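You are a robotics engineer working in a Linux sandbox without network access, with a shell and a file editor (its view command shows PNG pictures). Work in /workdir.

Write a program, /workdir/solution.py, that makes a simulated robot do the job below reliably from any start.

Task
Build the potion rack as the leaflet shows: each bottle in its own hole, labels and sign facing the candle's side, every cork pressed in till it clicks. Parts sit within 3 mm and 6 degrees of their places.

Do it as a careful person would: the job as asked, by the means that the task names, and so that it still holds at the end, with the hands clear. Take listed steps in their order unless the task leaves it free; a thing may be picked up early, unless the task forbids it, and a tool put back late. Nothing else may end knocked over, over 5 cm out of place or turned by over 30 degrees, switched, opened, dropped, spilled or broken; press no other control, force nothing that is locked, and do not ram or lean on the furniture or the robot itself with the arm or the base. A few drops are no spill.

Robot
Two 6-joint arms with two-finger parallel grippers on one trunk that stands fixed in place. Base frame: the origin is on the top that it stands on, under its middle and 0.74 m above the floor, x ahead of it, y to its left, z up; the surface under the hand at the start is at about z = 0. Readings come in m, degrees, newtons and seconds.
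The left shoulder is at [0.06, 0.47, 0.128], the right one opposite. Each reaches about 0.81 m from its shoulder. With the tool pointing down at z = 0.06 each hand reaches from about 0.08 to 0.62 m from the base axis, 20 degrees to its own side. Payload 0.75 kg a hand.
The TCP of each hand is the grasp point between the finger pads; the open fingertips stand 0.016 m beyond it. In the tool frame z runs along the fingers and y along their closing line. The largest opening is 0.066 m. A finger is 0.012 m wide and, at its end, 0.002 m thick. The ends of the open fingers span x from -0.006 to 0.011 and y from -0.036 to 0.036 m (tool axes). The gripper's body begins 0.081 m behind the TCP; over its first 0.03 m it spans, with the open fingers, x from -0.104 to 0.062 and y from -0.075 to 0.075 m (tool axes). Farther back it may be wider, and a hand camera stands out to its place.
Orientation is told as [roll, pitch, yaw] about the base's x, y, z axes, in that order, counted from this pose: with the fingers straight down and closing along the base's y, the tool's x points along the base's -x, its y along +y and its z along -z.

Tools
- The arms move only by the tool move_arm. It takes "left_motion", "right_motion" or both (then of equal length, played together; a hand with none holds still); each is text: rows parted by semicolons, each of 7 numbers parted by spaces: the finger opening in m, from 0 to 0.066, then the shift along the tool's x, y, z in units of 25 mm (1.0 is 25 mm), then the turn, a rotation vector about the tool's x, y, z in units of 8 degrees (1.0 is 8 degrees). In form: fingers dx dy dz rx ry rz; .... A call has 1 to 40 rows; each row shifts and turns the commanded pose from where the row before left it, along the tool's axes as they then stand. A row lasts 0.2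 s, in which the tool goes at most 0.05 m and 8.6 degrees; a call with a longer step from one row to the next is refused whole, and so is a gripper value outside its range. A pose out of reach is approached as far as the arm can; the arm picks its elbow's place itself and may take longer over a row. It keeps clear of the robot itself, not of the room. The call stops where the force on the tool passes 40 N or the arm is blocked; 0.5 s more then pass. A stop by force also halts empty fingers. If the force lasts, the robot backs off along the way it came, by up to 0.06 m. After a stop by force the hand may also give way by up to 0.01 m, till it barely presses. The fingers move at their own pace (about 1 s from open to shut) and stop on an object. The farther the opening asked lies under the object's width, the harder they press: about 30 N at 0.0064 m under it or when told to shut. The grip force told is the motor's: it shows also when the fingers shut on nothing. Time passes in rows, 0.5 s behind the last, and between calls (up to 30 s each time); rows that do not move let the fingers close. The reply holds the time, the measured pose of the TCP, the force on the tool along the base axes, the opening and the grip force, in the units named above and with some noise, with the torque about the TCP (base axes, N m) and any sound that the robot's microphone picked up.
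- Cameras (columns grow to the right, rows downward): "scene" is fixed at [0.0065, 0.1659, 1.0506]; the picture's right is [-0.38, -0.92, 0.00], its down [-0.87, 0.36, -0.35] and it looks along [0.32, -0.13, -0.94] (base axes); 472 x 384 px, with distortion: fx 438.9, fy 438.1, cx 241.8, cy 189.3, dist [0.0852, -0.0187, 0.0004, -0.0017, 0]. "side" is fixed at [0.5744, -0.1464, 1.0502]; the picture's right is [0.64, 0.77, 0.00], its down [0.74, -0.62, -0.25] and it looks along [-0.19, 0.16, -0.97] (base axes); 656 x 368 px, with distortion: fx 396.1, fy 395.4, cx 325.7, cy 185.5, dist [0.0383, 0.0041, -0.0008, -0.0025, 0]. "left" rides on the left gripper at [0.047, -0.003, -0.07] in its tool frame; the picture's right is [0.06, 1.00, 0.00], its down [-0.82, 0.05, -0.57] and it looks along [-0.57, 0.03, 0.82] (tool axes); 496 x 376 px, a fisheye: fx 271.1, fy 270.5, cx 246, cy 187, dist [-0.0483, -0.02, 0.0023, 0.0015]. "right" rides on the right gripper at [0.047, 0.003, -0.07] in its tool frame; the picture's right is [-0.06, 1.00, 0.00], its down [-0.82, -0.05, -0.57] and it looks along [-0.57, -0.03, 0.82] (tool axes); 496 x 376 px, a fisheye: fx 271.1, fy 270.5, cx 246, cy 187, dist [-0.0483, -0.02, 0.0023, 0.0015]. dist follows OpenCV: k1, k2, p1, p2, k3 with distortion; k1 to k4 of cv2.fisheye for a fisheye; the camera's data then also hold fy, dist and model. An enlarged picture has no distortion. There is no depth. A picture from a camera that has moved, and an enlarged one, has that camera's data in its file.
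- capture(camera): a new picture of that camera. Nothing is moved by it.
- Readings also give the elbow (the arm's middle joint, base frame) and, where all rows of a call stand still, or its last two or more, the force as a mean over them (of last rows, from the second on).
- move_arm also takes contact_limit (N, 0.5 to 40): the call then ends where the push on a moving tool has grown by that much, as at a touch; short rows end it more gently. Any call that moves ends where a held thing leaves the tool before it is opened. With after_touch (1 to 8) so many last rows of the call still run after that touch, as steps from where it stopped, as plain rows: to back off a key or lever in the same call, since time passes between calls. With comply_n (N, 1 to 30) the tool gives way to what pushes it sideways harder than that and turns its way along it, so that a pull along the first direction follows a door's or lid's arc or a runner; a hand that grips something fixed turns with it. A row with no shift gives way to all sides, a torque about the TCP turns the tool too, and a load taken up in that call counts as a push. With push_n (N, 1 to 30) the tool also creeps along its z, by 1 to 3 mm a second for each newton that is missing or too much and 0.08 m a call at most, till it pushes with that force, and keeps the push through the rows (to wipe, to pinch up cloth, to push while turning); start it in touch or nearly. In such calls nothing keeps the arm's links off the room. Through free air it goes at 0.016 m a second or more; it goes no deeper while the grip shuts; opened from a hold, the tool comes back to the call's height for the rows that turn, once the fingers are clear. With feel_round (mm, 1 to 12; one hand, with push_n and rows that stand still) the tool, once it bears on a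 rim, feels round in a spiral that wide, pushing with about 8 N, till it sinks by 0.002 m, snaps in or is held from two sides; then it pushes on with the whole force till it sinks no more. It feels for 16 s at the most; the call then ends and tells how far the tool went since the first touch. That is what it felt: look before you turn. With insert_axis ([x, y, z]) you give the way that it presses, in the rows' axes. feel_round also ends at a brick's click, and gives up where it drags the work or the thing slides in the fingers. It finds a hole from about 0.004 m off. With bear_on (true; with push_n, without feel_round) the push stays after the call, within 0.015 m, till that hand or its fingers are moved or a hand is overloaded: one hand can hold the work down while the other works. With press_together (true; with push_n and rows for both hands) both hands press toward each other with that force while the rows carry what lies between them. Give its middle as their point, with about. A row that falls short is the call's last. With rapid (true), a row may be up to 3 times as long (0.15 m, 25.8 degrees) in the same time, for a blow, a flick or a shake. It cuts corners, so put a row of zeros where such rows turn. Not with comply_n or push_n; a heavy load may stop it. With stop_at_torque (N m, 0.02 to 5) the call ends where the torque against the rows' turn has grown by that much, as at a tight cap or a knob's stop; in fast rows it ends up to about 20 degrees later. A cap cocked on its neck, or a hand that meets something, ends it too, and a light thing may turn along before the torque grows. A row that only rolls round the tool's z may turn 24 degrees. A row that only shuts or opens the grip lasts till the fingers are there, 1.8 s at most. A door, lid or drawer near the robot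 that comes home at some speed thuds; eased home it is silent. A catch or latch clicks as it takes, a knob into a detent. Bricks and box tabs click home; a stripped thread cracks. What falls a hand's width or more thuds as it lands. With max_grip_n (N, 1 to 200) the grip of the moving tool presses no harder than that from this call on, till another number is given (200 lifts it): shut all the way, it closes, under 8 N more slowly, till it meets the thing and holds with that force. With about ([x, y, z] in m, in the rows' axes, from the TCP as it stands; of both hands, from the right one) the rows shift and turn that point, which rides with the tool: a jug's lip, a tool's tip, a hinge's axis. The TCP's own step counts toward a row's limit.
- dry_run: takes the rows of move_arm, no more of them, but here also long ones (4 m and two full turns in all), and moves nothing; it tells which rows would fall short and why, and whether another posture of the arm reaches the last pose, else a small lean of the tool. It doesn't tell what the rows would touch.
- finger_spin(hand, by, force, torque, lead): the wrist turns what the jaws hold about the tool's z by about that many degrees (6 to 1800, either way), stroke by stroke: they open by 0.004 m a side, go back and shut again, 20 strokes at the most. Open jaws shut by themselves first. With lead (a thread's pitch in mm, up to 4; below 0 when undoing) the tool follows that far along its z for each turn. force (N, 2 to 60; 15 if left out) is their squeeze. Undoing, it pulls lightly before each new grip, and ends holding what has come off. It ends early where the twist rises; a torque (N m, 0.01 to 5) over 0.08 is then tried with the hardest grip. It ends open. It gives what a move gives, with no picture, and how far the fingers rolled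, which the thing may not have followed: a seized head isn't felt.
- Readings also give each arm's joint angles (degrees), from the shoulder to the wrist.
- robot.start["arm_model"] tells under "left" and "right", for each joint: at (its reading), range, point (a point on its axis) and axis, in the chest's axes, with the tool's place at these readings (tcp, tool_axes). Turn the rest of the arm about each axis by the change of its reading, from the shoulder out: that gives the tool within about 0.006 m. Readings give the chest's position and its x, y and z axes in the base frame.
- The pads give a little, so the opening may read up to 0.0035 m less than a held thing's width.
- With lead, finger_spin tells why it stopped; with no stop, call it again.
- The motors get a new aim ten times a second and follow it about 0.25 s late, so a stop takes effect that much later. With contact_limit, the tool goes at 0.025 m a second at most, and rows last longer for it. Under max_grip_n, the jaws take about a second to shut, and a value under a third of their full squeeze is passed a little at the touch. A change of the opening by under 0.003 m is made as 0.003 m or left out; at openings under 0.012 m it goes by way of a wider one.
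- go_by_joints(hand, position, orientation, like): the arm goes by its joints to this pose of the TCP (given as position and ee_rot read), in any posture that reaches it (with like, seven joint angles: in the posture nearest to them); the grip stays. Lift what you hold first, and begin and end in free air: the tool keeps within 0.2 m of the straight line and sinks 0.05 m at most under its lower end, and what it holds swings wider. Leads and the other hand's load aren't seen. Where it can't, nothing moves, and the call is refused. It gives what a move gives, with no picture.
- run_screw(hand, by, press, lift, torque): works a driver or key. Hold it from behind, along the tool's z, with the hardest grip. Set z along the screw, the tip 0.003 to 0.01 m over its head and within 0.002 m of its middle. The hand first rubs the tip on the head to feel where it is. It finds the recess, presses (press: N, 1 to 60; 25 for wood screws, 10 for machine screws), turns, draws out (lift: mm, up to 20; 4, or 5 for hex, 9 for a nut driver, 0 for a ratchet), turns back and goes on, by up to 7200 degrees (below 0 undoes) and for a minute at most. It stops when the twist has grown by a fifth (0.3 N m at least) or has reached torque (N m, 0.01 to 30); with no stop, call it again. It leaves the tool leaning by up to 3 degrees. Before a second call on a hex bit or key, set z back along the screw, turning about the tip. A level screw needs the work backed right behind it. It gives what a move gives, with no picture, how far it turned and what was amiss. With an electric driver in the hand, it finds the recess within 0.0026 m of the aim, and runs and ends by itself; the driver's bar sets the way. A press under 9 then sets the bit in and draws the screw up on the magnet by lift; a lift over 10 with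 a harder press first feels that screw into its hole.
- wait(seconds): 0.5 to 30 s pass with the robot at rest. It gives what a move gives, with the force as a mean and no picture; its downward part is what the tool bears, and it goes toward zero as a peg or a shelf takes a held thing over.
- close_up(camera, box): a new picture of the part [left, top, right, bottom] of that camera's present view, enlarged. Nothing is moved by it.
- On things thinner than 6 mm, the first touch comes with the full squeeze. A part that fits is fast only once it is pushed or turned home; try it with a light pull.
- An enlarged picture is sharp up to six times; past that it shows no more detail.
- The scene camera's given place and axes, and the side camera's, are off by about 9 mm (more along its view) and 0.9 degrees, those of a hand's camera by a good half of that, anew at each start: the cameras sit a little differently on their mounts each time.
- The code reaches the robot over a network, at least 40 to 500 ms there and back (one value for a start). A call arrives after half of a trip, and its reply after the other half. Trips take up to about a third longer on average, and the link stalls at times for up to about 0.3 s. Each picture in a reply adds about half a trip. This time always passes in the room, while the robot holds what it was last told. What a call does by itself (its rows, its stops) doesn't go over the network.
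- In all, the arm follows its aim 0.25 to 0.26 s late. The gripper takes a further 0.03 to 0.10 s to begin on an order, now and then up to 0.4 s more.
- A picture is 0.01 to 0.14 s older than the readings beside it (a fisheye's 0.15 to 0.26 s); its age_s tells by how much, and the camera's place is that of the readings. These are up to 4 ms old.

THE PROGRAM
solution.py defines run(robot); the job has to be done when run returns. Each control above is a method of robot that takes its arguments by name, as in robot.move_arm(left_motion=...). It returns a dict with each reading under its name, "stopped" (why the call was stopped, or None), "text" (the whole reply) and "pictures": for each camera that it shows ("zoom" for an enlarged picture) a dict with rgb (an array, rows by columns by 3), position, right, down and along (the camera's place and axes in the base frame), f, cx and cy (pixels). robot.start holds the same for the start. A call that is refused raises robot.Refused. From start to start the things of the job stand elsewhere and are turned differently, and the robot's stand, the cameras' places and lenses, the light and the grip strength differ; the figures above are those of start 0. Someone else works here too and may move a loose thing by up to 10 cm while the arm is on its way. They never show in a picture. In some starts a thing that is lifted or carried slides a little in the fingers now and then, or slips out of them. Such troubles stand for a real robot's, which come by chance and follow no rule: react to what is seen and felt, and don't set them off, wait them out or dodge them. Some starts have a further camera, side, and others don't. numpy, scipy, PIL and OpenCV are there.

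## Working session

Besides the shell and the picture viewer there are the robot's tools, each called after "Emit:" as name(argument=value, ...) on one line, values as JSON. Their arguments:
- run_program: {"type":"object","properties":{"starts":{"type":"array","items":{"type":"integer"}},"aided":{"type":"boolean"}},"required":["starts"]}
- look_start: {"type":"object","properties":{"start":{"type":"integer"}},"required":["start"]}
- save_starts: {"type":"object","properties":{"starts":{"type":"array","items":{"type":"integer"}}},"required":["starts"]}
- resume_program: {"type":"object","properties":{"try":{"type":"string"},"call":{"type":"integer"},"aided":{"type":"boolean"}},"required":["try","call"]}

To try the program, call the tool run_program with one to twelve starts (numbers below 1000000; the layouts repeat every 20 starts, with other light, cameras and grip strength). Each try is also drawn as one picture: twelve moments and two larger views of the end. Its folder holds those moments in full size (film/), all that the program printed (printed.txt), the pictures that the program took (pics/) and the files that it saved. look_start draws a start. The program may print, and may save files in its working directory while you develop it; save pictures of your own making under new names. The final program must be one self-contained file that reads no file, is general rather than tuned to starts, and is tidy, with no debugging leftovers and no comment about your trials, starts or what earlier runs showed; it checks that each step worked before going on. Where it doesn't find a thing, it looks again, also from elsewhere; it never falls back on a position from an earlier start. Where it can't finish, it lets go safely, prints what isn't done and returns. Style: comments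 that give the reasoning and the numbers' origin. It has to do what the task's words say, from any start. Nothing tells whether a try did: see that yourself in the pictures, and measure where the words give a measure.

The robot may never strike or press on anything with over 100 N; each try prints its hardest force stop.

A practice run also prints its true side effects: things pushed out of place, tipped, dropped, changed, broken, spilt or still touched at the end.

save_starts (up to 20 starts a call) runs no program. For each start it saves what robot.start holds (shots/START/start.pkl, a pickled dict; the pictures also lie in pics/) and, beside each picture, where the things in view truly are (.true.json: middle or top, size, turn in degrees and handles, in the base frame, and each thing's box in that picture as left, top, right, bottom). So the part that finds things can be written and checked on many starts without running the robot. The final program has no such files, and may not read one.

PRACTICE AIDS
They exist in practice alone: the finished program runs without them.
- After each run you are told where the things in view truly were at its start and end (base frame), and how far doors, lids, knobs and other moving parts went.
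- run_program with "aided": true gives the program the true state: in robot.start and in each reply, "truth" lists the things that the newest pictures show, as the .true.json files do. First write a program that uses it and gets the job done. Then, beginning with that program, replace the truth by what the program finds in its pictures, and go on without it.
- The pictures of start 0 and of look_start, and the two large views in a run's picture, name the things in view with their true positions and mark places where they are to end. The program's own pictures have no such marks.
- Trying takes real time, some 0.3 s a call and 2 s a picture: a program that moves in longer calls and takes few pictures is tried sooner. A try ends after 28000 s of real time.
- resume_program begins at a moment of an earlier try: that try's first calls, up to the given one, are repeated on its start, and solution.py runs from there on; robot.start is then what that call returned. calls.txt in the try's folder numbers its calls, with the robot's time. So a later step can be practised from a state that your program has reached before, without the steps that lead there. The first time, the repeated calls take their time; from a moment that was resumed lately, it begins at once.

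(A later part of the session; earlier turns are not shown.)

Emit:
run_program(starts=[60,61,62,63,64,65,66,67,68,69,70,71], aided=true)

```text
start 60: the program ran to its end; ended at 1230 s after 874 calls; force stops 0; side effects: none; picture: runs/081_start60/film.png
truly, at the start (base frame, m): rack end middle [0.46, 0.275, 0.069], turned -90.0 degrees; rack end middle [0.46, -0.305, 0.069], turned -90.0 degrees; holed shelf middle [0.237, -0.015, 0.018], turned -90.0 degrees; potion bottle middle [0.574, 0.299, 0.033], turned -45.0 degrees; potion bottle middle [0.211, -0.394, 0.033], turned -139.0 degrees; potion bottle middle [0.264, 0.26, 0.041], turned 153.0 degrees; potion bottle middle [0.486, -0.163, 0.041], turned -86.0 degrees; potions sign middle [0.47, -0.015, 0.027], turned -90.0 degrees; resin candle middle [0.563, -0.291, 0.03], turned 22.0 degrees; cork stopper middle [0.171, -0.088, 0.01], turned 13.0 degrees; cork stopper middle [0.219, -0.275, 0.018], turned 14.0 degrees; cork stopper middle [0.374, 0.2, 0.018], turned 121.0 degrees; cork stopper middle [0.305, -0.228, 0.018], turned 58.0 degrees; potion rack plinth middle [0.335, -0.015, 0.015], turned -90.0 degrees; potion project board middle [0.355, -0.015, 0.008], turned -90.0 degrees; potion leaflet middle [0.616, -0.015, 0.133], turned -90.0 degrees
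truly, at the end (base frame, m): rack end middle [0.346, 0.081, 0.074], turned -90.0 degrees; rack end middle [0.346, -0.113, 0.074], turned -90.0 degrees; holed shelf middle [0.346, -0.016, 0.041], turned -90.0 degrees; potion bottle middle [0.346, 0.052, 0.054], turned -90.0 degrees; potion bottle middle [0.345, 0.006, 0.054], turned -90.0 degrees; potion bottle middle [0.345, -0.04, 0.054], turned -90.0 degrees; potion bottle middle [0.346, -0.086, 0.054], turned -90.0 degrees; potions sign middle [0.346, -0.016, 0.132], turned -90.0 degrees; resin candle middle [0.306, -0.077, 0.042], turned -25.0 degrees; cork stopper middle [0.345, 0.006, 0.089], turned -121.0 degrees; cork stopper middle [0.346, -0.086, 0.089], turned 15.0 degrees; cork stopper middle [0.346, 0.052, 0.089], turned 45.0 degrees; cork stopper middle [0.345, -0.04, 0.089], turned -16.0 degrees; purple t-shirt middle [0.333, 0.479, 0.032], its own corners (two of the hem, then the upper outer ends) [[0.254, 0.475, 0.001], [0.326, 0.483, 0.001], [0.382, 0.381, 0.001], [0.278, 0.556, 0.001]], the middle of its top edge [0.417, 0.457, 0.005], 20% lying open; cotton napkin middle [0.354, -0.488, 0.023], its own corners [[0.36, -0.498, 0.001], [0.314, -0.585, 0.001], [0.379, -0.514, 0.001], [0.401, -0.366, 0.001]], 21% lying open; potion rack plinth middle [0.335, -0.016, 0.015], turned -90.0 degrees
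VERDICT ok 874 86

start 61: the program ran to its end; ended at 1457 s after 1042 calls; force stops 0; side effects: none; picture: runs/081_start61/film.png
truly, at the start (base frame, m): rack end middle [0.46, 0.275, 0.069], turned -90.0 degrees; rack end middle [0.46, -0.305, 0.069], turned -90.0 degrees; holed shelf middle [0.237, -0.015, 0.018], turned -90.0 degrees; potion bottle middle [0.599, 0.247, 0.033], turned 117.0 degrees; potion bottle middle [0.357, -0.336, 0.041], turned 55.0 degrees; potion bottle middle [0.471, 0.232, 0.041], turned -99.0 degrees; potion bottle middle [0.109, -0.122, 0.033], turned -124.0 degrees; potions sign middle [0.47, -0.015, 0.027], turned -90.0 degrees; resin candle middle [0.46, -0.378, 0.008], turned -179.0 degrees; cork stopper middle [0.166, -0.018, 0.01], turned -148.0 degrees; cork stopper middle [0.454, -0.268, 0.018], turned -97.0 degrees; cork stopper middle [0.285, 0.156, 0.018], turned -116.0 degrees; cork stopper middle [0.437, -0.094, 0.018], turned 68.0 degrees; potion rack plinth middle [0.335, -0.015, 0.015], turned -90.0 degrees; potion project board middle [0.355, -0.015, 0.008], turned -90.0 degrees; potion leaflet middle [0.616, -0.015, 0.133], turned -90.0 degrees
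truly, at the end (base frame, m): rack end middle [0.347, 0.082, 0.074], turned -90.0 degrees; rack end middle [0.346, -0.112, 0.074], turned -90.0 degrees; holed shelf middle [0.346, -0.015, 0.041], turned -90.0 degrees; potion bottle middle [0.346, 0.054, 0.054], turned -90.0 degrees; potion bottle middle [0.346, 0.008, 0.054], turned -90.0 degrees; potion bottle middle [0.345, -0.037, 0.054], turned -90.0 degrees; potion bottle middle [0.346, -0.084, 0.054], turned -90.0 degrees; potions sign middle [0.347, -0.015, 0.132], turned -90.0 degrees; resin candle middle [0.305, -0.077, 0.042], turned 150.0 degrees; cork stopper middle [0.346, 0.008, 0.089], turned 111.0 degrees; cork stopper middle [0.346, -0.084, 0.089], turned -72.0 degrees; cork stopper middle [0.346, 0.054, 0.089], turned -176.0 degrees; cork stopper middle [0.345, -0.037, 0.089], turned 79.0 degrees; purple t-shirt middle [0.333, 0.479, 0.032], its own corners (two of the hem, then the upper outer ends) [[0.254, 0.475, 0.001], [0.326, 0.483, 0.001], [0.382, 0.381, 0.001], [0.278, 0.556, 0.001]], the middle of its top edge [0.417, 0.457, 0.005], 20% lying open; cotton napkin middle [0.354, -0.488, 0.023], its own corners [[0.36, -0.498, 0.001], [0.314, -0.584, 0.001], [0.379, -0.514, 0.001], [0.401, -0.366, 0.001]], 21% lying open; potion rack plinth middle [0.334, -0.015, 0.015], turned -90.0 degrees
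VERDICT ok 1042 108

start 62: the program ran to its end; ended at 1368 s after 895 calls; force stops 0; side effects: none; picture: runs/081_start62/film.png
truly, at the start (base frame, m): rack end middle [0.41, 0.225, 0.069], turned -90.0 degrees; rack end middle [0.41, -0.355, 0.069], turned -90.0 degrees; holed shelf middle [0.187, -0.065, 0.018], turned -90.0 degrees; potion bottle middle [0.545, 0.264, 0.033], turned 115.0 degrees; potion bottle middle [0.277, -0.384, 0.041], turned -90.0 degrees; potion bottle middle [0.407, 0.13, 0.041], turned -55.0 degrees; potion bottle middle [0.092, -0.14, 0.033], turned -40.0 degrees; potions sign middle [0.42, -0.065, 0.027], turned -90.0 degrees; resin candle middle [0.343, -0.345, 0.038], turned -7.0 degrees; cork stopper middle [0.205, 0.262, 0.018], turned -107.0 degrees; cork stopper middle [0.444, -0.321, 0.018], turned 57.0 degrees; cork stopper middle [0.255, 0.087, 0.018], turned 158.0 degrees; cork stopper middle [0.353, -0.188, 0.018], turned -80.0 degrees; potion rack plinth middle [0.285, -0.065, 0.015], turned -90.0 degrees; potion project board middle [0.305, -0.065, 0.008], turned -90.0 degrees; potion leaflet middle [0.566, -0.065, 0.133], turned -90.0 degrees
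truly, at the end (base frame, m): rack end middle [0.296, 0.031, 0.074], turned -90.0 degrees; rack end middle [0.296, -0.163, 0.074], turned -90.0 degrees; holed shelf middle [0.295, -0.066, 0.041], turned -90.0 degrees; potion bottle middle [0.296, 0.002, 0.054], turned -90.0 degrees; potion bottle middle [0.295, -0.044, 0.054], turned -90.0 degrees; potion bottle middle [0.296, -0.09, 0.054], turned -90.0 degrees; potion bottle middle [0.295, -0.136, 0.054], turned -90.0 degrees; potions sign middle [0.296, -0.065, 0.132], turned -90.0 degrees; resin candle middle [0.256, -0.127, 0.042], turned 8.0 degrees; cork stopper middle [0.296, 0.002, 0.089], turned -166.0 degrees; cork stopper middle [0.295, -0.136, 0.089], turned -32.0 degrees; cork stopper middle [0.295, -0.044, 0.089], turned 173.0 degrees; cork stopper middle [0.296, -0.09, 0.089], turned 87.0 degrees; purple t-shirt middle [0.283, 0.429, 0.032], its own corners (two of the hem, then the upper outer ends) [[0.204, 0.425, 0.001], [0.276, 0.433, 0.001], [0.332, 0.331, 0.001], [0.228, 0.506, 0.001]], the middle of its top edge [0.367, 0.407, 0.005], 20% lying open; cotton napkin middle [0.304, -0.538, 0.023], its own corners [[0.31, -0.548, 0.001], [0.264, -0.634, 0.001], [0.329, -0.564, 0.001], [0.351, -0.416, 0.001]], 21% lying open; potion rack plinth middle [0.284, -0.065, 0.015], turned -90.0 degrees
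VERDICT ok 895 103

start 63: the program ran to its end; ended at 1446 s after 991 calls; force stops 0; side effects: none; picture: runs/081_start63/film.png
truly, at the start (base frame, m): rack end middle [0.46, 0.275, 0.069], turned -90.0 degrees; rack end middle [0.46, -0.305, 0.069], turned -90.0 degrees; holed shelf middle [0.237, -0.015, 0.018], turned -90.0 degrees; potion bottle middle [0.591, 0.251, 0.033], turned 141.0 degrees; potion bottle middle [0.316, -0.231, 0.041], turned -61.0 degrees; potion bottle middle [0.58, 0.322, 0.033], turned 30.0 degrees; potion bottle middle [0.512, -0.405, 0.033], turned -102.0 degrees; potions sign middle [0.47, -0.015, 0.027], turned -90.0 degrees; resin candle middle [0.469, -0.185, 0.038], turned 45.0 degrees; cork stopper middle [0.421, 0.191, 0.018], turned -19.0 degrees; cork stopper middle [0.394, -0.287, 0.018], turned -171.0 degrees; cork stopper middle [0.105, 0.049, 0.01], turned -32.0 degrees; cork stopper middle [0.421, -0.083, 0.018], turned -57.0 degrees; potion rack plinth middle [0.335, -0.015, 0.015], turned -90.0 degrees; potion project board middle [0.355, -0.015, 0.008], turned -90.0 degrees; potion leaflet middle [0.616, -0.015, 0.133], turned -90.0 degrees
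truly, at the end (base frame, m): rack end middle [0.346, 0.082, 0.074], turned -90.0 degrees; rack end middle [0.346, -0.112, 0.074], turned -90.0 degrees; holed shelf middle [0.346, -0.015, 0.041], turned -90.0 degrees; potion bottle middle [0.345, 0.055, 0.054], turned -90.0 degrees; potion bottle middle [0.345, 0.009, 0.054], turned -90.0 degrees; potion bottle middle [0.346, -0.037, 0.054], turned -90.0 degrees; potion bottle middle [0.346, -0.083, 0.054], turned -90.0 degrees; potions sign middle [0.346, -0.015, 0.132], turned -90.0 degrees; resin candle middle [0.305, -0.077, 0.042], turned -3.0 degrees; cork stopper middle [0.345, 0.055, 0.089], turned 8.0 degrees; cork stopper middle [0.346, -0.083, 0.089], turned 70.0 degrees; cork stopper middle [0.345, 0.009, 0.089], turned 44.0 degrees; cork stopper middle [0.346, -0.037, 0.089], turned -104.0 degrees; purple t-shirt middle [0.333, 0.479, 0.032], its own corners (two of the hem, then the upper outer ends) [[0.254, 0.475, 0.001], [0.326, 0.483, 0.001], [0.382, 0.381, 0.001], [0.278, 0.556, 0.001]], the middle of its top edge [0.417, 0.457, 0.005], 20% lying open; cotton napkin middle [0.354, -0.488, 0.023], its own corners [[0.36, -0.498, 0.001], [0.314, -0.585, 0.001], [0.379, -0.514, 0.001], [0.401, -0.366, 0.001]], 21% lying open; potion rack plinth middle [0.334, -0.015, 0.015], turned -90.0 degrees
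VERDICT ok 991 102

start 64: the program ran to its end; ended at 2754 s after 1495 calls; force stops 0; side effects: none; picture: runs/081_start64/film.png
truly, at the start (base frame, m): rack end middle [0.46, 0.225, 0.069], turned -90.0 degrees; rack end middle [0.46, -0.355, 0.069], turned -90.0 degrees; holed shelf middle [0.237, -0.065, 0.018], turned -90.0 degrees; potion bottle middle [0.236, 0.254, 0.041], turned -106.0 degrees; potion bottle middle [0.295, -0.388, 0.041], turned -85.0 degrees; potion bottle middle [0.314, 0.29, 0.036], turned 29.0 degrees; potion bottle middle [0.231, -0.435, 0.015], turned -136.0 degrees; potions sign middle [0.47, -0.065, 0.027], turned -90.0 degrees; resin candle middle [0.339, -0.305, 0.038], turned 24.0 degrees; cork stopper middle [0.419, 0.298, 0.01], turned 130.0 degrees; cork stopper middle [0.398, -0.366, 0.018], turned 96.0 degrees; cork stopper middle [0.572, 0.226, 0.01], turned 41.0 degrees; cork stopper middle [0.334, -0.223, 0.018], turned -139.0 degrees; potion rack plinth middle [0.335, -0.065, 0.015], turned -90.0 degrees; potion project board middle [0.355, -0.065, 0.008], turned -90.0 degrees; potion leaflet middle [0.616, -0.065, 0.133], turned -90.0 degrees
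truly, at the end (base frame, m): rack end middle [0.347, 0.032, 0.074], turned -90.0 degrees; rack end middle [0.347, -0.162, 0.074], turned -90.0 degrees; holed shelf middle [0.347, -0.066, 0.041], turned -90.0 degrees; potion bottle middle [0.347, 0.003, 0.054], turned -90.0 degrees; potion bottle middle [0.348, -0.043, 0.054], turned -90.0 degrees; potion bottle middle [0.348, -0.089, 0.054], turned -90.0 degrees; potion bottle middle [0.348, -0.135, 0.054], turned -89.0 degrees; potions sign middle [0.347, -0.065, 0.132], turned -90.0 degrees; resin candle middle [0.306, -0.127, 0.042], turned 10.0 degrees; cork stopper middle [0.347, 0.003, 0.089], turned 47.0 degrees; cork stopper middle [0.348, -0.135, 0.089], turned 132.0 degrees; cork stopper middle [0.348, -0.043, 0.089], turned 60.0 degrees; cork stopper middle [0.348, -0.089, 0.089], turned 100.0 degrees; purple t-shirt middle [0.333, 0.429, 0.032], its own corners (two of the hem, then the upper outer ends) [[0.254, 0.425, 0.001], [0.326, 0.433, 0.001], [0.382, 0.331, 0.001], [0.278, 0.506, 0.001]], the middle of its top edge [0.417, 0.407, 0.005], 20% lying open; cotton napkin middle [0.354, -0.538, 0.023], its own corners [[0.36, -0.548, 0.001], [0.314, -0.635, 0.001], [0.379, -0.564, 0.001], [0.401, -0.416, 0.001]], 21% lying open; potion rack plinth middle [0.334, -0.065, 0.015], turned -90.0 degrees
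VERDICT ok 1495 189

start 65: the program ran to its end; ended at 1567 s after 1042 calls; force stops 0; side effects: none; picture: runs/081_start65/film.png
truly, at the start (base frame, m): rack end middle [0.46, 0.275, 0.069], turned -90.0 degrees; rack end middle [0.46, -0.305, 0.069], turned -90.0 degrees; holed shelf middle [0.237, -0.015, 0.018], turned -90.0 degrees; potion bottle middle [0.489, 0.204, 0.041], turned -100.0 degrees; potion bottle middle [0.155, -0.353, 0.015], turned 108.0 degrees; potion bottle middle [0.276, 0.282, 0.041], turned -104.0 degrees; potion bottle middle [0.414, -0.147, 0.041], turned 101.0 degrees; potions sign middle [0.47, -0.015, 0.027], turned -90.0 degrees; resin candle middle [0.405, -0.27, 0.038], turned -135.0 degrees; cork stopper middle [0.149, -0.09, 0.01], turned 67.0 degrees; cork stopper middle [0.577, -0.267, 0.01], turned 175.0 degrees; cork stopper middle [0.512, 0.309, 0.018], turned 172.0 degrees; cork stopper middle [0.519, -0.262, 0.018], turned -136.0 degrees; potion rack plinth middle [0.335, -0.015, 0.015], turned -90.0 degrees; potion project board middle [0.355, -0.015, 0.008], turned -90.0 degrees; potion leaflet middle [0.616, -0.015, 0.133], turned -90.0 degrees
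truly, at the end (base frame, m): rack end middle [0.347, 0.082, 0.074], turned -90.0 degrees; rack end middle [0.346, -0.112, 0.074], turned -90.0 degrees; holed shelf middle [0.347, -0.016, 0.041], turned -90.0 degrees; potion bottle middle [0.348, 0.054, 0.054], turned -90.0 degrees; potion bottle middle [0.347, 0.008, 0.054], turned -90.0 degrees; potion bottle middle [0.346, -0.038, 0.054], turned -90.0 degrees; potion bottle middle [0.346, -0.085, 0.054], turned -91.0 degrees; potions sign middle [0.347, -0.015, 0.132], turned -90.0 degrees; resin candle middle [0.305, -0.077, 0.042], turned -167.0 degrees; cork stopper middle [0.347, 0.008, 0.089], turned -14.0 degrees; cork stopper middle [0.346, -0.085, 0.089], turned -142.0 degrees; cork stopper middle [0.348, 0.054, 0.089], turned 41.0 degrees; cork stopper middle [0.346, -0.038, 0.089], turned -106.0 degrees; purple t-shirt middle [0.333, 0.479, 0.032], its own corners (two of the hem, then the upper outer ends) [[0.254, 0.475, 0.001], [0.326, 0.483, 0.001], [0.382, 0.381, 0.001], [0.278, 0.556, 0.001]], the middle of its top edge [0.417, 0.457, 0.005], 20% lying open; cotton napkin middle [0.354, -0.488, 0.023], its own corners [[0.36, -0.498, 0.001], [0.314, -0.584, 0.001], [0.379, -0.514, 0.001], [0.401, -0.366, 0.001]], 21% lying open; potion rack plinth middle [0.334, -0.015, 0.015], turned -90.0 degrees
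VERDICT ok 1042 121

start 66: the program ran to its end; ended at 1692 s after 1033 calls; force stops 0; side effects: none; picture: runs/081_start66/film.png
truly, at the start (base frame, m): rack end middle [0.46, 0.275, 0.069], turned -90.0 degrees; rack end middle [0.46, -0.305, 0.069], turned -90.0 degrees; holed shelf middle [0.237, -0.015, 0.018], turned -90.0 degrees; potion bottle middle [0.144, 0.225, 0.015], turned 76.0 degrees; potion bottle middle [0.587, -0.27, 0.033], turned 95.0 degrees; potion bottle middle [0.495, 0.233, 0.041], turned -138.0 degrees; potion bottle middle [0.258, -0.31, 0.041], turned 91.0 degrees; potions sign middle [0.47, -0.015, 0.027], turned -90.0 degrees; resin candle middle [0.553, -0.368, 0.03], turned 77.0 degrees; cork stopper middle [0.352, 0.24, 0.018], turned 25.0 degrees; cork stopper middle [0.423, -0.163, 0.018], turned -66.0 degrees; cork stopper middle [0.402, 0.234, 0.018], turned 116.0 degrees; cork stopper middle [0.268, -0.148, 0.018], turned 73.0 degrees; potion rack plinth middle [0.335, -0.015, 0.015], turned -90.0 degrees; potion project board middle [0.355, -0.015, 0.008], turned -90.0 degrees; potion leaflet middle [0.616, -0.015, 0.133], turned -90.0 degrees
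truly, at the end (base frame, m): rack end middle [0.346, 0.082, 0.074], turned -90.0 degrees; rack end middle [0.347, -0.112, 0.074], turned -90.0 degrees; holed shelf middle [0.346, -0.015, 0.041], turned -90.0 degrees; potion bottle middle [0.346, 0.055, 0.054], turned -90.0 degrees; potion bottle middle [0.346, 0.009, 0.054], turned -90.0 degrees; potion bottle middle [0.346, -0.038, 0.054], turned -90.0 degrees; potion bottle middle [0.347, -0.083, 0.054], turned -90.0 degrees; potions sign middle [0.347, -0.015, 0.132], turned -90.0 degrees; resin candle middle [0.306, -0.077, 0.042], turned 73.0 degrees; cork stopper middle [0.346, 0.055, 0.089], turned 33.0 degrees; cork stopper middle [0.347, -0.083, 0.089], turned -48.0 degrees; cork stopper middle [0.346, 0.009, 0.089], turned 42.0 degrees; cork stopper middle [0.346, -0.038, 0.089], turned 74.0 degrees; purple t-shirt middle [0.333, 0.479, 0.032], its own corners (two of the hem, then the upper outer ends) [[0.254, 0.475, 0.001], [0.326, 0.483, 0.001], [0.382, 0.381, 0.001], [0.278, 0.556, 0.001]], the middle of its top edge [0.417, 0.457, 0.005], 20% lying open; cotton napkin middle [0.354, -0.488, 0.023], its own corners [[0.36, -0.498, 0.001], [0.314, -0.584, 0.001], [0.379, -0.514, 0.001], [0.401, -0.366, 0.001]], 21% lying open; potion rack plinth middle [0.335, -0.015, 0.015], turned -90.0 degrees
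VERDICT ok 1033 105

start 67: the program ran to its end; ended at 1359 s after 893 calls; force stops 0; side effects: none; picture: runs/081_start67/film.png
truly, at the start (base frame, m): rack end middle [0.46, 0.275, 0.069], turned -90.0 degrees; rack end middle [0.46, -0.305, 0.069], turned -90.0 degrees; holed shelf middle [0.237, -0.015, 0.018], turned -90.0 degrees; potion bottle middle [0.384, 0.239, 0.041], turned 141.0 degrees; potion bottle middle [0.285, -0.192, 0.041], turned 148.0 degrees; potion bottle middle [0.393, 0.16, 0.041], turned -156.0 degrees; potion bottle middle [0.394, -0.314, 0.041], turned -43.0 degrees; potions sign middle [0.47, -0.015, 0.027], turned -90.0 degrees; resin candle middle [0.269, -0.331, 0.038], turned 27.0 degrees; cork stopper middle [0.272, 0.133, 0.018], turned 15.0 degrees; cork stopper middle [0.406, -0.111, 0.018], turned 142.0 degrees; cork stopper middle [0.558, 0.299, 0.01], turned -95.0 degrees; cork stopper middle [0.125, -0.102, 0.01], turned -164.0 degrees; potion rack plinth middle [0.335, -0.015, 0.015], turned -90.0 degrees; potion project board middle [0.355, -0.015, 0.008], turned -90.0 degrees; potion leaflet middle [0.616, -0.015, 0.133], turned -90.0 degrees
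truly, at the end (base frame, m): rack end middle [0.347, 0.082, 0.074], turned -90.0 degrees; rack end middle [0.347, -0.112, 0.074], turned -90.0 degrees; holed shelf middle [0.347, -0.016, 0.041], turned -90.0 degrees; potion bottle middle [0.347, 0.054, 0.054], turned -90.0 degrees; potion bottle middle [0.347, 0.007, 0.054], turned -90.0 degrees; potion bottle middle [0.347, -0.039, 0.054], turned -90.0 degrees; potion bottle middle [0.347, -0.085, 0.054], turned -90.0 degrees; potions sign middle [0.347, -0.015, 0.132], turned -90.0 degrees; resin candle middle [0.306, -0.077, 0.042], turned -50.0 degrees; cork stopper middle [0.347, 0.007, 0.089], turned 15.0 degrees; cork stopper middle [0.347, -0.085, 0.089], turned 94.0 degrees; cork stopper middle [0.347, 0.054, 0.089], turned 164.0 degrees; cork stopper middle [0.347, -0.039, 0.089], turned 75.0 degrees; purple t-shirt middle [0.333, 0.479, 0.032], its own corners (two of the hem, then the upper outer ends) [[0.254, 0.475, 0.001], [0.326, 0.483, 0.001], [0.382, 0.381, 0.001], [0.278, 0.556, 0.001]], the middle of its top edge [0.417, 0.457, 0.005], 20% lying open; cotton napkin middle [0.354, -0.488, 0.023], its own corners [[0.36, -0.498, 0.001], [0.314, -0.584, 0.001], [0.379, -0.514, 0.001], [0.401, -0.366, 0.001]], 21% lying open; potion rack plinth middle [0.335, -0.015, 0.015], turned -90.0 degrees
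VERDICT ok 893 117

start 68: the program ran to its end; ended at 1713 s after 1026 calls; force stops 0; side effects: none; picture: runs/081_start68/film.png
truly, at the start (base frame, m): rack end middle [0.46, 0.275, 0.069], turned -90.0 degrees; rack end middle [0.46, -0.305, 0.069], turned -90.0 degrees; holed shelf middle [0.237, -0.015, 0.018], turned -90.0 degrees; potion bottle middle [0.131, 0.251, 0.015], turned -8.0 degrees; potion bottle middle [0.244, -0.264, 0.041], turned -46.0 degrees; potion bottle middle [0.244, 0.147, 0.041], turned -79.0 degrees; potion bottle middle [0.351, -0.165, 0.041], turned 22.0 degrees; potions sign middle [0.47, -0.015, 0.027], turned -90.0 degrees; resin candle middle [0.194, -0.209, 0.038], turned -150.0 degrees; cork stopper middle [0.286, 0.375, 0.01], turned 28.0 degrees; cork stopper middle [0.307, -0.314, 0.018], turned -132.0 degrees; cork stopper middle [0.273, 0.252, 0.018], turned -153.0 degrees; cork stopper middle [0.484, -0.215, 0.018], turned -32.0 degrees; potion rack plinth middle [0.335, -0.015, 0.015], turned -90.0 degrees; potion project board middle [0.355, -0.015, 0.008], turned -90.0 degrees; potion leaflet middle [0.616, -0.015, 0.133], turned -90.0 degrees
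truly, at the end (base frame, m): rack end middle [0.347, 0.082, 0.074], turned -90.0 degrees; rack end middle [0.348, -0.112, 0.074], turned -90.0 degrees; holed shelf middle [0.348, -0.015, 0.041], turned -90.0 degrees; potion bottle middle [0.348, 0.054, 0.054], turned -90.0 degrees; potion bottle middle [0.348, 0.007, 0.054], turned -90.0 degrees; potion bottle middle [0.348, -0.039, 0.054], turned -90.0 degrees; potion bottle middle [0.348, -0.084, 0.054], turned -90.0 degrees; potions sign middle [0.348, -0.015, 0.132], turned -90.0 degrees; resin candle middle [0.307, -0.077, 0.042], turned 122.0 degrees; cork stopper middle [0.348, 0.054, 0.089], turned 73.0 degrees; cork stopper middle [0.348, -0.084, 0.089], turned -44.0 degrees; cork stopper middle [0.348, 0.007, 0.089], turned -76.0 degrees; cork stopper middle [0.348, -0.039, 0.089], turned -75.0 degrees; purple t-shirt middle [0.333, 0.479, 0.032], its own corners (two of the hem, then the upper outer ends) [[0.254, 0.475, 0.001], [0.326, 0.483, 0.001], [0.382, 0.381, 0.001], [0.278, 0.556, 0.001]], the middle of its top edge [0.417, 0.457, 0.005], 20% lying open; cotton napkin middle [0.354, -0.488, 0.023], its own corners [[0.36, -0.498, 0.001], [0.314, -0.585, 0.001], [0.379, -0.514, 0.001], [0.401, -0.366, 0.001]], 21% lying open; potion rack plinth middle [0.335, -0.015, 0.015], turned -90.0 degrees
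VERDICT ok 1026 135

start 69: the program ran to its end; ended at 1390 s after 945 calls; force stops 0; side effects: none; picture: runs/081_start69/film.png
truly, at the start (base frame, m): rack end middle [0.41, 0.225, 0.069], turned -90.0 degrees; rack end middle [0.41, -0.355, 0.069], turned -90.0 degrees; holed shelf middle [0.187, -0.065, 0.018], turned -90.0 degrees; potion bottle middle [0.222, 0.12, 0.041], turned -90.0 degrees; potion bottle middle [0.331, -0.297, 0.041], turned -108.0 degrees; potion bottle middle [0.169, 0.121, 0.041], turned -37.0 degrees; potion bottle middle [0.096, -0.126, 0.033], turned 92.0 degrees; potions sign middle [0.42, -0.065, 0.027], turned -90.0 degrees; resin candle middle [0.402, -0.223, 0.038], turned 100.0 degrees; cork stopper middle [0.356, 0.239, 0.018], turned 136.0 degrees; cork stopper middle [0.313, -0.216, 0.018], turned -97.0 degrees; cork stopper middle [0.492, 0.304, 0.01], turned -16.0 degrees; cork stopper middle [0.346, -0.246, 0.018], turned 178.0 degrees; potion rack plinth middle [0.285, -0.065, 0.015], turned -90.0 degrees; potion project board middle [0.305, -0.065, 0.008], turned -90.0 degrees; potion leaflet middle [0.566, -0.065, 0.133], turned -90.0 degrees
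truly, at the end (base frame, m): rack end middle [0.296, 0.032, 0.074], turned -90.0 degrees; rack end middle [0.296, -0.162, 0.074], turned -90.0 degrees; holed shelf middle [0.296, -0.065, 0.041], turned -90.0 degrees; potion bottle middle [0.296, 0.003, 0.054], turned -90.0 degrees; potion bottle middle [0.296, -0.043, 0.054], turned -90.0 degrees; potion bottle middle [0.296, -0.089, 0.054], turned -90.0 degrees; potion bottle middle [0.296, -0.134, 0.054], turned -90.0 degrees; potions sign middle [0.296, -0.065, 0.132], turned -90.0 degrees; resin candle middle [0.255, -0.127, 0.042], turned -18.0 degrees; cork stopper middle [0.296, -0.043, 0.089], turned -73.0 degrees; cork stopper middle [0.296, -0.089, 0.089], turned 111.0 degrees; cork stopper middle [0.296, 0.003, 0.089], turned -119.0 degrees; cork stopper middle [0.296, -0.134, 0.089], turned 89.0 degrees; purple t-shirt middle [0.283, 0.429, 0.032], its own corners (two of the hem, then the upper outer ends) [[0.204, 0.425, 0.001], [0.276, 0.433, 0.001], [0.332, 0.331, 0.001], [0.228, 0.506, 0.001]], the middle of its top edge [0.367, 0.407, 0.005], 20% lying open; cotton napkin middle [0.304, -0.538, 0.023], its own corners [[0.31, -0.548, 0.001], [0.264, -0.634, 0.001], [0.329, -0.564, 0.001], [0.351, -0.416, 0.001]], 21% lying open; potion rack plinth middle [0.284, -0.065, 0.015], turned -90.0 degrees
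VERDICT ok 945 115

start 70: the program ran to its end; ended at 1575 s after 973 calls; force stops 0; side effects: none; picture: runs/081_start70/film.png
truly, at the start (base frame, m): rack end middle [0.46, 0.225, 0.069], turned -90.0 degrees; rack end middle [0.46, -0.355, 0.069], turned -90.0 degrees; holed shelf middle [0.237, -0.065, 0.018], turned -90.0 degrees; potion bottle middle [0.296, 0.201, 0.041], turned -64.0 degrees; potion bottle middle [0.448, -0.207, 0.041], turned -95.0 degrees; potion bottle middle [0.124, 0.034, 0.033], turned -78.0 degrees; potion bottle middle [0.384, -0.262, 0.041], turned -156.0 degrees; potions sign middle [0.47, -0.065, 0.027], turned -90.0 degrees; resin candle middle [0.343, -0.31, 0.038], turned 15.0 degrees; cork stopper middle [0.411, 0.11, 0.018], turned 31.0 degrees; cork stopper middle [0.389, -0.355, 0.018], turned 5.0 degrees; cork stopper middle [0.195, 0.113, 0.018], turned 99.0 degrees; cork stopper middle [0.17, -0.173, 0.01], turned -154.0 degrees; potion rack plinth middle [0.335, -0.065, 0.015], turned -90.0 degrees; potion project board middle [0.355, -0.065, 0.008], turned -90.0 degrees; purple t-shirt middle [0.333, 0.429, 0.032], its own corners (two of the hem, then the upper outer ends) [[0.254, 0.425, 0.001], [0.326, 0.433, 0.001], [0.382, 0.331, 0.001], [0.278, 0.506, 0.001]], the middle of its top edge [0.417, 0.407, 0.005], 20% lying open
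truly, at the end (base frame, m): rack end middle [0.346, 0.031, 0.074], turned -90.0 degrees; rack end middle [0.347, -0.163, 0.074], turned -90.0 degrees; holed shelf middle [0.347, -0.066, 0.041], turned -90.0 degrees; potion bottle middle [0.347, 0.003, 0.054], turned -89.0 degrees; potion bottle middle [0.347, -0.043, 0.054], turned -90.0 degrees; potion bottle middle [0.347, -0.089, 0.054], turned -90.0 degrees; potion bottle middle [0.347, -0.135, 0.054], turned -90.0 degrees; potions sign middle [0.346, -0.066, 0.132], turned -90.0 degrees; resin candle middle [0.306, -0.128, 0.042], turned -164.0 degrees; cork stopper middle [0.347, -0.043, 0.089], turned 14.0 degrees; cork stopper middle [0.347, -0.135, 0.089], turned 60.0 degrees; cork stopper middle [0.347, 0.003, 0.089], turned 166.0 degrees; cork stopper middle [0.347, -0.089, 0.089], turned 29.0 degrees; purple t-shirt middle [0.333, 0.429, 0.032], its own corners (two of the hem, then the upper outer ends) [[0.254, 0.425, 0.001], [0.326, 0.433, 0.001], [0.382, 0.331, 0.001], [0.278, 0.506, 0.001]], the middle of its top edge [0.417, 0.407, 0.005], 20% lying open; cotton napkin middle [0.354, -0.538, 0.023], its own corners [[0.36, -0.548, 0.001], [0.314, -0.635, 0.001], [0.379, -0.564, 0.001], [0.401, -0.416, 0.001]], 21% lying open; potion rack plinth middle [0.334, -0.065, 0.015], turned -90.0 degrees
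VERDICT ok 973 94

start 71: the program ran to its end; ended at 2070 s after 1168 calls; force stops 0; side effects: none; picture: runs/081_start71/film.png
truly, at the start (base frame, m): rack end middle [0.46, 0.275, 0.069], turned -90.0 degrees; rack end middle [0.46, -0.305, 0.069], turned -90.0 degrees; holed shelf middle [0.237, -0.015, 0.018], turned -90.0 degrees; potion bottle middle [0.284, 0.159, 0.041], turned 39.0 degrees; potion bottle middle [0.572, -0.32, 0.033], turned 175.0 degrees; potion bottle middle [0.567, 0.264, 0.033], turned 100.0 degrees; potion bottle middle [0.331, -0.252, 0.041], turned -105.0 degrees; potions sign middle [0.47, -0.015, 0.027], turned -90.0 degrees; resin candle middle [0.571, -0.267, 0.03], turned -133.0 degrees; cork stopper middle [0.419, 0.202, 0.018], turned -32.0 degrees; cork stopper middle [0.225, -0.283, 0.018], turned -40.0 degrees; cork stopper middle [0.17, 0.05, 0.01], turned 44.0 degrees; cork stopper middle [0.215, -0.178, 0.018], turned -36.0 degrees; potion rack plinth middle [0.335, -0.015, 0.015], turned -90.0 degrees; potion project board middle [0.355, -0.015, 0.008], turned -90.0 degrees; potion leaflet middle [0.616, -0.015, 0.133], turned -90.0 degrees
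truly, at the end (base frame, m): rack end middle [0.346, 0.083, 0.074], turned -90.0 degrees; rack end middle [0.347, -0.111, 0.074], turned -90.0 degrees; holed shelf middle [0.346, -0.014, 0.041], turned -90.0 degrees; potion bottle middle [0.346, 0.055, 0.054], turned -90.0 degrees; potion bottle middle [0.346, 0.009, 0.054], turned -90.0 degrees; potion bottle middle [0.346, -0.037, 0.054], turned -89.0 degrees; potion bottle middle [0.346, -0.083, 0.054], turned -90.0 degrees; potions sign middle [0.347, -0.015, 0.132], turned -90.0 degrees; resin candle middle [0.306, -0.077, 0.042], turned 180.0 degrees; cork stopper middle [0.346, 0.055, 0.089], turned -74.0 degrees; cork stopper middle [0.346, -0.083, 0.089], turned -44.0 degrees; cork stopper middle [0.346, 0.009, 0.089], turned 177.0 degrees; cork stopper middle [0.346, -0.037, 0.089], turned -107.0 degrees; purple t-shirt middle [0.333, 0.479, 0.032], its own corners (two of the hem, then the upper outer ends) [[0.254, 0.475, 0.001], [0.326, 0.483, 0.001], [0.382, 0.381, 0.001], [0.278, 0.556, 0.001]], the middle of its top edge [0.417, 0.457, 0.005], 20% lying open; cotton napkin middle [0.354, -0.488, 0.023], its own corners [[0.36, -0.498, 0.001], [0.314, -0.585, 0.001], [0.379, -0.514, 0.001], [0.401, -0.366, 0.001]], 21% lying open; potion rack plinth middle [0.335, -0.015, 0.015], turned -90.0 degrees
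VERDICT ok 1168 120
```

```bash
cd /workdir; grep -H "FAIL\|FOLLOW\|STOP\|LEVEL" runs/081_*/log.txt | cut -c10-150; for s in 60 61 62 63 64 65 66 67 68 69 70 71; do grep CHECKPOINT runs/081_start$s/log.txt | awk '{printf "%d ", $4-p; p=$4} END{print ""}'; done
```

```text
start61/log.txt:   LEVEL
start62/log.txt:  FAIL 717 the cork of the blue bottle is not where it was
start63/log.txt:   [445] STOP stopped in row 5 (left hand): the held thing left the tool; the commanded pose is now the measured one
start63/log.txt:  FAIL 445 stopped in row 5 (left hand): the held thing left the tool; the commanded pose is now the measured one
start64/log.txt:  FAIL 671 the cork of the purple bottle has shifted in the fingers
start64/log.txt:  FAIL 723 the cork of the purple bottle has shifted in the fingers
start64/log.txt:  FAIL 966 the sign is not held as it should be
start64/log.txt:  FAIL 974 the sign is not where it was
start64/log.txt:   [1138] STOP stopped in row 25 (left hand): the arm was blocked (hand on something outside); the commanded pose is now the 
start65/log.txt:   LEVEL
start65/log.txt:  FAIL 410 the fingers missed the purple bottle
start65/log.txt:   [425] STOP stopped in row 5 (right hand): the held thing left the tool; the commanded pose is now the measured one
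start65/log.txt:  FAIL 425 stopped in row 5 (right hand): the held thing left the tool; the commanded pose is now the measured one
start65/log.txt:  FAIL 500 the fingers missed the purple bottle
start66/log.txt:  FAIL 604 the cork of the green bottle is not where it was
start66/log.txt:  FAIL 932 the sign does not sit in its place
start68/log.txt:  FAIL 959 the sign does not sit in its place
start69/log.txt:  FAIL 870 the sign jams
start70/log.txt:   LEVEL
start71/log.txt:   LEVEL
start71/log.txt:  FAIL 554 the fingers missed the purple bottle
start71/log.txt:  FAIL 765 the cork of the green bottle is not where it was
start71/log.txt:  FAIL 1031 the fingers missed the sign
102 61 42 71 62 45 34 48 44 59 61 74 51 76 38 
105 57 64 49 85 77 39 42 71 68 106 53 59 81 81 
103 48 51 48 54 76 53 39 62 58 64 57 65 78 34 
102 98 110 59 51 80 36 34 45 67 75 75 56 65 33 
102 72 51 50 95 42 34 74 73 55 153 53 82 520 34 
105 60 46 52 91 46 141 37 43 80 62 53 108 72 41 
105 47 53 45 61 89 70 79 51 73 61 61 60 135 38 
105 91 49 46 82 39 41 39 39 92 59 52 49 72 33 
105 84 67 49 77 91 41 38 76 68 64 65 58 86 52 
105 65 52 47 48 45 38 88 65 58 72 47 74 102 34 
105 50 42 58 124 44 33 88 36 69 86 66 58 71 38 
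105 59 58 58 225 35 58 100 63 75 84 55 47 88 52 
```

View /workdir/runs/081_start64/film.png

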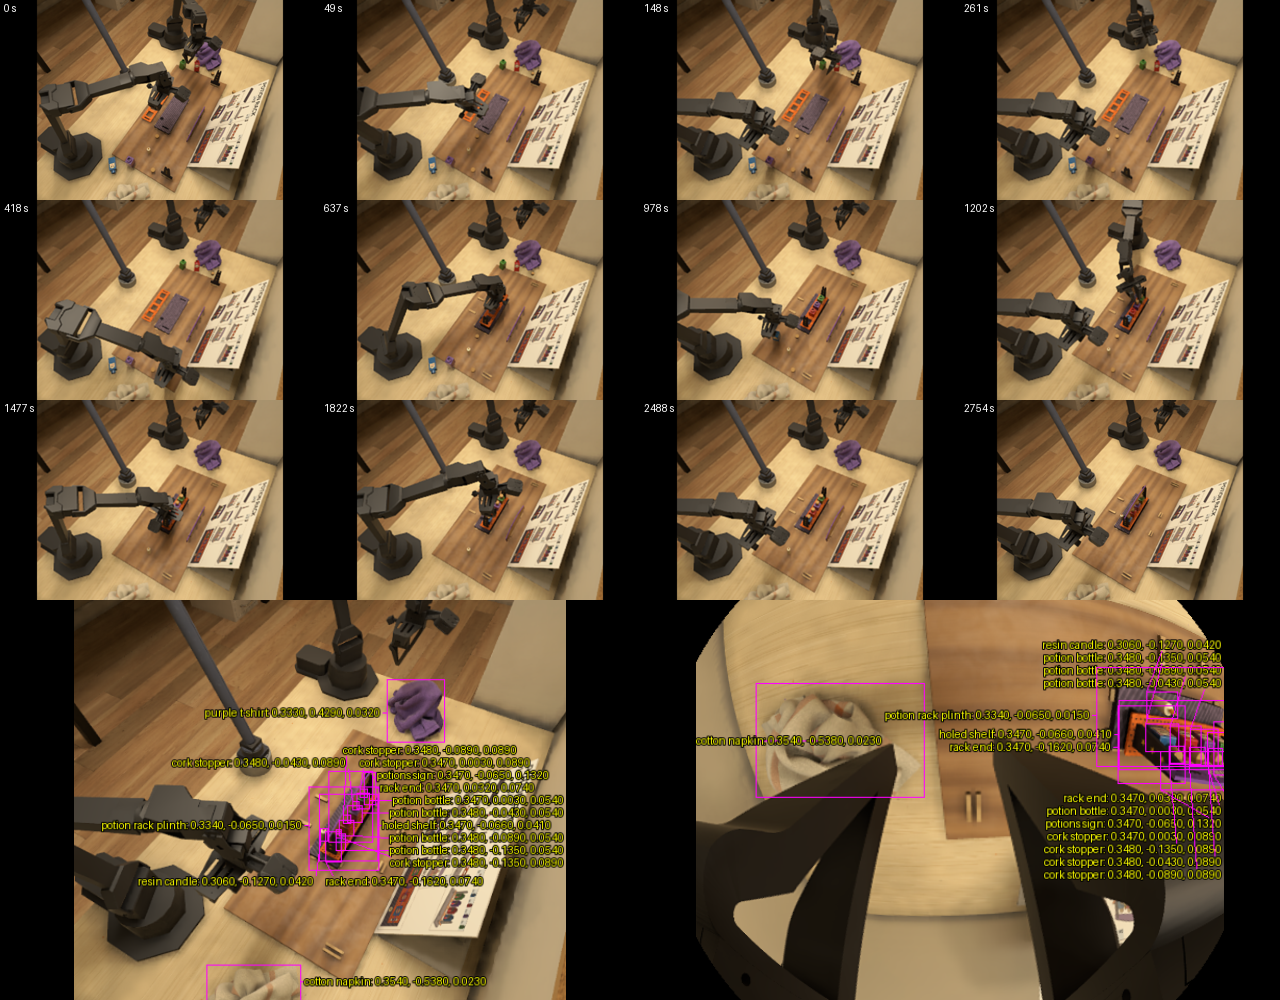

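```bash
cd /workdir && sed -n '/CHECKPOINT cork_of_the_blue/,/CHECKPOINT sign/p' runs/081_start64/log.txt | grep -v "tone\|dry\|^tile" | cut -c1-210 | head -60; grep -n "1138" -B3 runs/081_start64/log.txt | cut -c1-260; grep "^113[68]" runs/081_start64/servo.txt
```

```text
CHECKPOINT cork_of_the_blue_bottle call 936
plan sign 4.63 [('right', [-90.0, 10.0], 1.2, 0.4, [348.0, -68.0, 113.0], 0)]
   [937] TRUTH cork stopper [348.0, -135.0, 89.0] 133.0 0
   pre sign 0.98 0.97 157 [-0.43 -0.12  0.03  0.04  0.59  0.19]
   at grasp [-0.49  0.24 -0.22 -0.5  -1.04 -3.37][-0.19  0.31  0.1  -1.29 -0.23 -3.08]
   hold sign 0.48 0.47 [-0.02 -0.04  0.01 -0.02 -0.06 -0.38] 0.0029
      sink [1.5 0.9 6.8] [-0.9 -2.3 17.7]
  FAIL 966 the sign is not held as it should be
plan sign 4.83 [('right', [90.0, -20.0], 0.9, 0.9, [348.0, -68.0, 113.0], 0)]
   pre sign 0.36 0.35 83 [ 1.46 -1.78  0.31 -7.84  3.47  0.92]
  FAIL 974 the sign is not where it was
   [977] TRUTH potions sign [464.0, -64.0, 32.0] -90.0 19
   inspect sign purple 0.13 0.93 [414.9 384.2   2.1] 90
   [1138] STOP stopped in row 25 (left hand): the arm was blocked (hand on something outside); the commanded pose is now the measured one
   [1138] ['the left wrist leant on something, up to 42 N', 'hardest press of base, trunk or arm so far: 42 N', 'stops so far: 1']
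   [1139] ['the left wrist leant on something, up to 16 N', 'hardest press of base, trunk or arm so far: 42 N', 'stops so far: 1']
   [1140] ['hardest press of base, trunk or arm so far: 42 N', 'stops so far: 1']
   [1141] ['hardest press of base, trunk or arm so far: 42 N', 'stops so far: 1']
   [1143] ['hardest press of base, trunk or arm so far: 42 N', 'stops so far: 1']
   [1144] ['hardest press of base, trunk or arm so far: 42 N', 'stops so far: 1']
   [1146] ['hardest press of base, trunk or arm so far: 42 N', 'stops so far: 1']
   [1147] ['hardest press of base, trunk or arm so far: 42 N', 'stops so far: 1']
   [1148] ['hardest press of base, trunk or arm so far: 42 N', 'stops so far: 1']
   [1150] ['hardest press of base, trunk or arm so far: 42 N', 'stops so far: 1']
   [1151] ['hardest press of base, trunk or arm so far: 42 N', 'stops so far: 1']
   [1153] ['hardest press of base, trunk or arm so far: 42 N', 'stops so far: 1']
   [1154] ['hardest press of base, trunk or arm so far: 42 N', 'stops so far: 1']
   [1155] ['hardest press of base, trunk or arm so far: 42 N', 'stops so far: 1']
   [1157] ['hardest press of base, trunk or arm so far: 42 N', 'stops so far: 1']
   [1158] ['hardest press of base, trunk or arm so far: 42 N', 'stops so far: 1']
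   [1159] ['hardest press of base, trunk or arm so far: 42 N', 'stops so far: 1']
   [1161] ['hardest press of base, trunk or arm so far: 42 N', 'stops so far: 1']
   [1162] ['hardest press of base, trunk or arm so far: 42 N', 'stops so far: 1']
   [1164] ['hardest press of base, trunk or arm so far: 42 N', 'stops so far: 1']
   [1165] ['hardest press of base, trunk or arm so far: 42 N', 'stops so far: 1']
   [1166] ['hardest press of base, trunk or arm so far: 42 N', 'stops so far: 1']
   route 0.86 [11.0, 11.0]
   [1168] ['hardest press of base, trunk or arm so far: 42 N', 'stops so far: 1']
   [1169] ['hardest press of base, trunk or arm so far: 42 N', 'stops so far: 1']
   [1170] ['hardest press of base, trunk or arm so far: 42 N', 'stops so far: 1']
   [1171] ['hardest press of base, trunk or arm so far: 42 N', 'stops so far: 1']
   [1172] ['hardest press of base, trunk or arm so far: 42 N', 'stops so far: 1']
   [1174] ['hardest press of base, trunk or arm so far: 42 N', 'stops so far: 1']
   [1175] ['hardest press of base, trunk or arm so far: 42 N', 'stops so far: 1']
   [1177] ['hardest press of base, trunk or arm so far: 42 N', 'stops so far: 1']
   [1178] ['hardest press of base, trunk or arm so far: 42 N', 'stops so far: 1']
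   [1179] ['hardest press of base, trunk or arm so far: 42 N', 'stops so far: 1']
   [1181] ['hardest press of base, trunk or arm so far: 42 N', 'stops so far: 1']
   [1182] ['hardest press of base, trunk or arm so far: 42 N', 'stops so far: 1']
   [1184] ['hardest press of base, trunk or arm so far: 42 N', 'stops so far: 1']
   [1185] ['hardest press of base, trunk or arm so far: 42 N', 'stops so far: 1']
   [1186] ['hardest press of base, trunk or arm so far: 42 N', 'stops so far: 1']
   [1188] ['hardest press of base, trunk or arm so far: 42 N', 'stops so far: 1']
   [1189] ['hardest press of base, trunk or arm so far: 42 N', 'stops so far: 1']
   [1190] ['hardest press of base, trunk or arm so far: 42 N', 'stops so far: 1']
   [1192] ['hardest press of base, trunk or arm so far: 42 N', 'stops so far: 1']
   [1193] ['hardest press of base, trunk or arm so far: 42 N', 'stops so far: 1']
   [1194] ['hardest press of base, trunk or arm so far: 42 N', 'stops so far: 1']
   [1196] ['hardest press of base, trunk or arm so far: 42 N', 'stops so far: 1']
   [1197] ['hardest press of base, trunk or arm so far: 42 N', 'stops so far: 1']
449-   tone sign [0.89 0.  ]
450-   tone sign [0.72 0.  ]
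451-   inspect sign purple 0.13 0.93 [414.9 384.2   2.1] 90
452:   [1138] STOP stopped in row 25 (left hand): the arm was blocked (hand on something outside); the commanded pose is now the measured one
453:   [1138] ['the left wrist leant on something, up to 42 N', 'hardest press of base, trunk or arm so far: 42 N', 'stops so far: 1']
1138 left go/follow/drive - 25 -23.083 108.092 95.252 2.186 102.085 -23.887 -23.806 109.341 95.327 2.438 102.821 -24.282 10.972 68.376 53.907 -0.264 107.455 110.83 10.972 68.376 53.907 -0.264 107.455 110.83 -1.0 0.2 -0.6
```

```bash
cd /workdir && for s in 66 68 69 71; do echo == $s; sed -n '/CHECKPOINT cork_of_the_blue/,/CHECKPOINT sign/p' runs/081_start$s/log.txt | grep -v "tone\|dry\|^tile\|rack \|plinth\|plan\|host" | cut -c1-170 | sed -n '1,/FAIL/p' | tail -n 12; done
```

```text
== 66
   [856] TRUTH cork stopper [348.0, -82.0, 89.0] -48.0 0
   pre sign 1.0 0.98 260 [-0.12 -0.13  0.02  0.29  1.44  1.92]
   at grasp [-0.39 -0.11 -0.09  0.26 -1.02 -2.95][-0.29 -0.4   0.01 -0.12  0.48 -0.98]
   hold sign 1.0 0.98 [-0.24  0.11  0.11 -0.63 -0.01  0.96] 0.0027
   hold sign 0.97 0.93 [ 0.08  0.04  0.06 -1.38 -0.05 -0.84] 0.0027
      sink [-0.4 -0.1  1.5] [-0.6 -1.2 -0.8] [-0.2 -1.3 -4.4] [-0.  -1.5 -6.7] [-0.1  0.1  0.3]
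   hold sign 0.98 0.92 [-0.22 -0.43 -0.06  0.37  0.08 -0.11] 0.0027
   in [-1.01  0.23 -0.21  0.12 -1.75 -8.28]
   down [ 0.6   0.08 -0.13  0.13  2.95  3.23] [ 3.2  5.4 13.7]
   down [ 0.8  -0.01 -0.16 -0.06  1.08  3.43] [ 3.2  5.1 15.8]
   CHECK sign 0.99 0.94 [ 1.55 -0.01 -0.2 ] [-0.3 -0.5  2.9]
  FAIL 932 the sign does not sit in its place
== 68
   [884] TRUTH cork stopper [348.0, -84.0, 89.0] -44.0 0
   pre sign 0.99 0.97 134 [-0.03 -0.1  -0.09  0.18  0.32 -0.12]
   at grasp [-0.04 -0.02 -0.44  0.5  -2.2  -1.62][ 0.18 -0.02 -0.02  0.38  0.89 -0.86]
   hold sign 1.0 0.99 [-0.1   0.48  0.17  0.74 -0.09  0.6 ] 0.0028
   hold sign 0.95 0.89 [-0.32 -0.21 -0.17 -0.55  0.45 -3.42] 0.0028
      sink [-0.5 -0.1  0.9] [ 0.6 -0.   2. ] [0.9 1.8 1. ] [ 1.6  2.2 -2.1] [ 1.3  1.7 -8.7] [-4.6 -7.7 -2.9]
   hold sign 0.99 0.96 [-0.29 -0.24 -0.09 -0.51  0.32  0.37] 0.0028
   in [-0.8   0.35  0.41  1.31  1.84 -9.27]
   down [-0.23  0.23  0.4  -1.71  0.04  0.68] [5.5 9.6 1.5]
   down [ 0.07  0.14  0.25 -0.12  0.1   1.39] [-1.5 -1.2 -3.3]
   CHECK sign 0.93 0.87 [ 0.19 -0.2   0.08] [ 0.7 -0.9  2. ]
  FAIL 959 the sign does not sit in its place
== 69
   at grasp [-0.18  0.09  0.13 -1.47  0.26 -2.16][ 0.23 -0.12  0.2   0.61  0.61 -0.33]
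   hold sign 1.0 0.98 [-0.29  0.04  0.25 -0.03 -0.06  1.21] 0.0029
   hold sign 0.97 0.93 [ 0.18 -0.21  0.18 -1.61 -0.24  1.38] 0.0029
      sink [-0.   0.4  2.9] [-0.6  1.   2.6] [-0.5  1.9  0.4] [-0.   1.5 -2.5] [-0.3  1.6 -7.6] [-1.3 -0.9 -0.1]
   hold sign 0.97 0.91 [ 0.09 -0.09  0.2   0.13 -0.18  0.02] 0.0029
   in [-0.77  0.04  0.24  0.1   2.27 -8.67]
      wriggle
      wriggle
      wriggle
      wriggle
      wriggle
  FAIL 870 the sign jams
== 71
CHECKPOINT cork_of_the_blue_bottle call 1022
   [1023] TRUTH cork stopper [347.0, -83.0, 89.0] -44.0 0
   pre sign 1.0 0.96 256 [-0.77  0.11  0.01 -0.23  2.39  2.63]
   at grasp [-0.39  0.2  -0.06  1.22 -3.78 -7.06][-0.39  0.2  -0.06  1.22 -3.78 -7.06]
   missed 0.0201
  FAIL 1031 the fingers missed the sign
```

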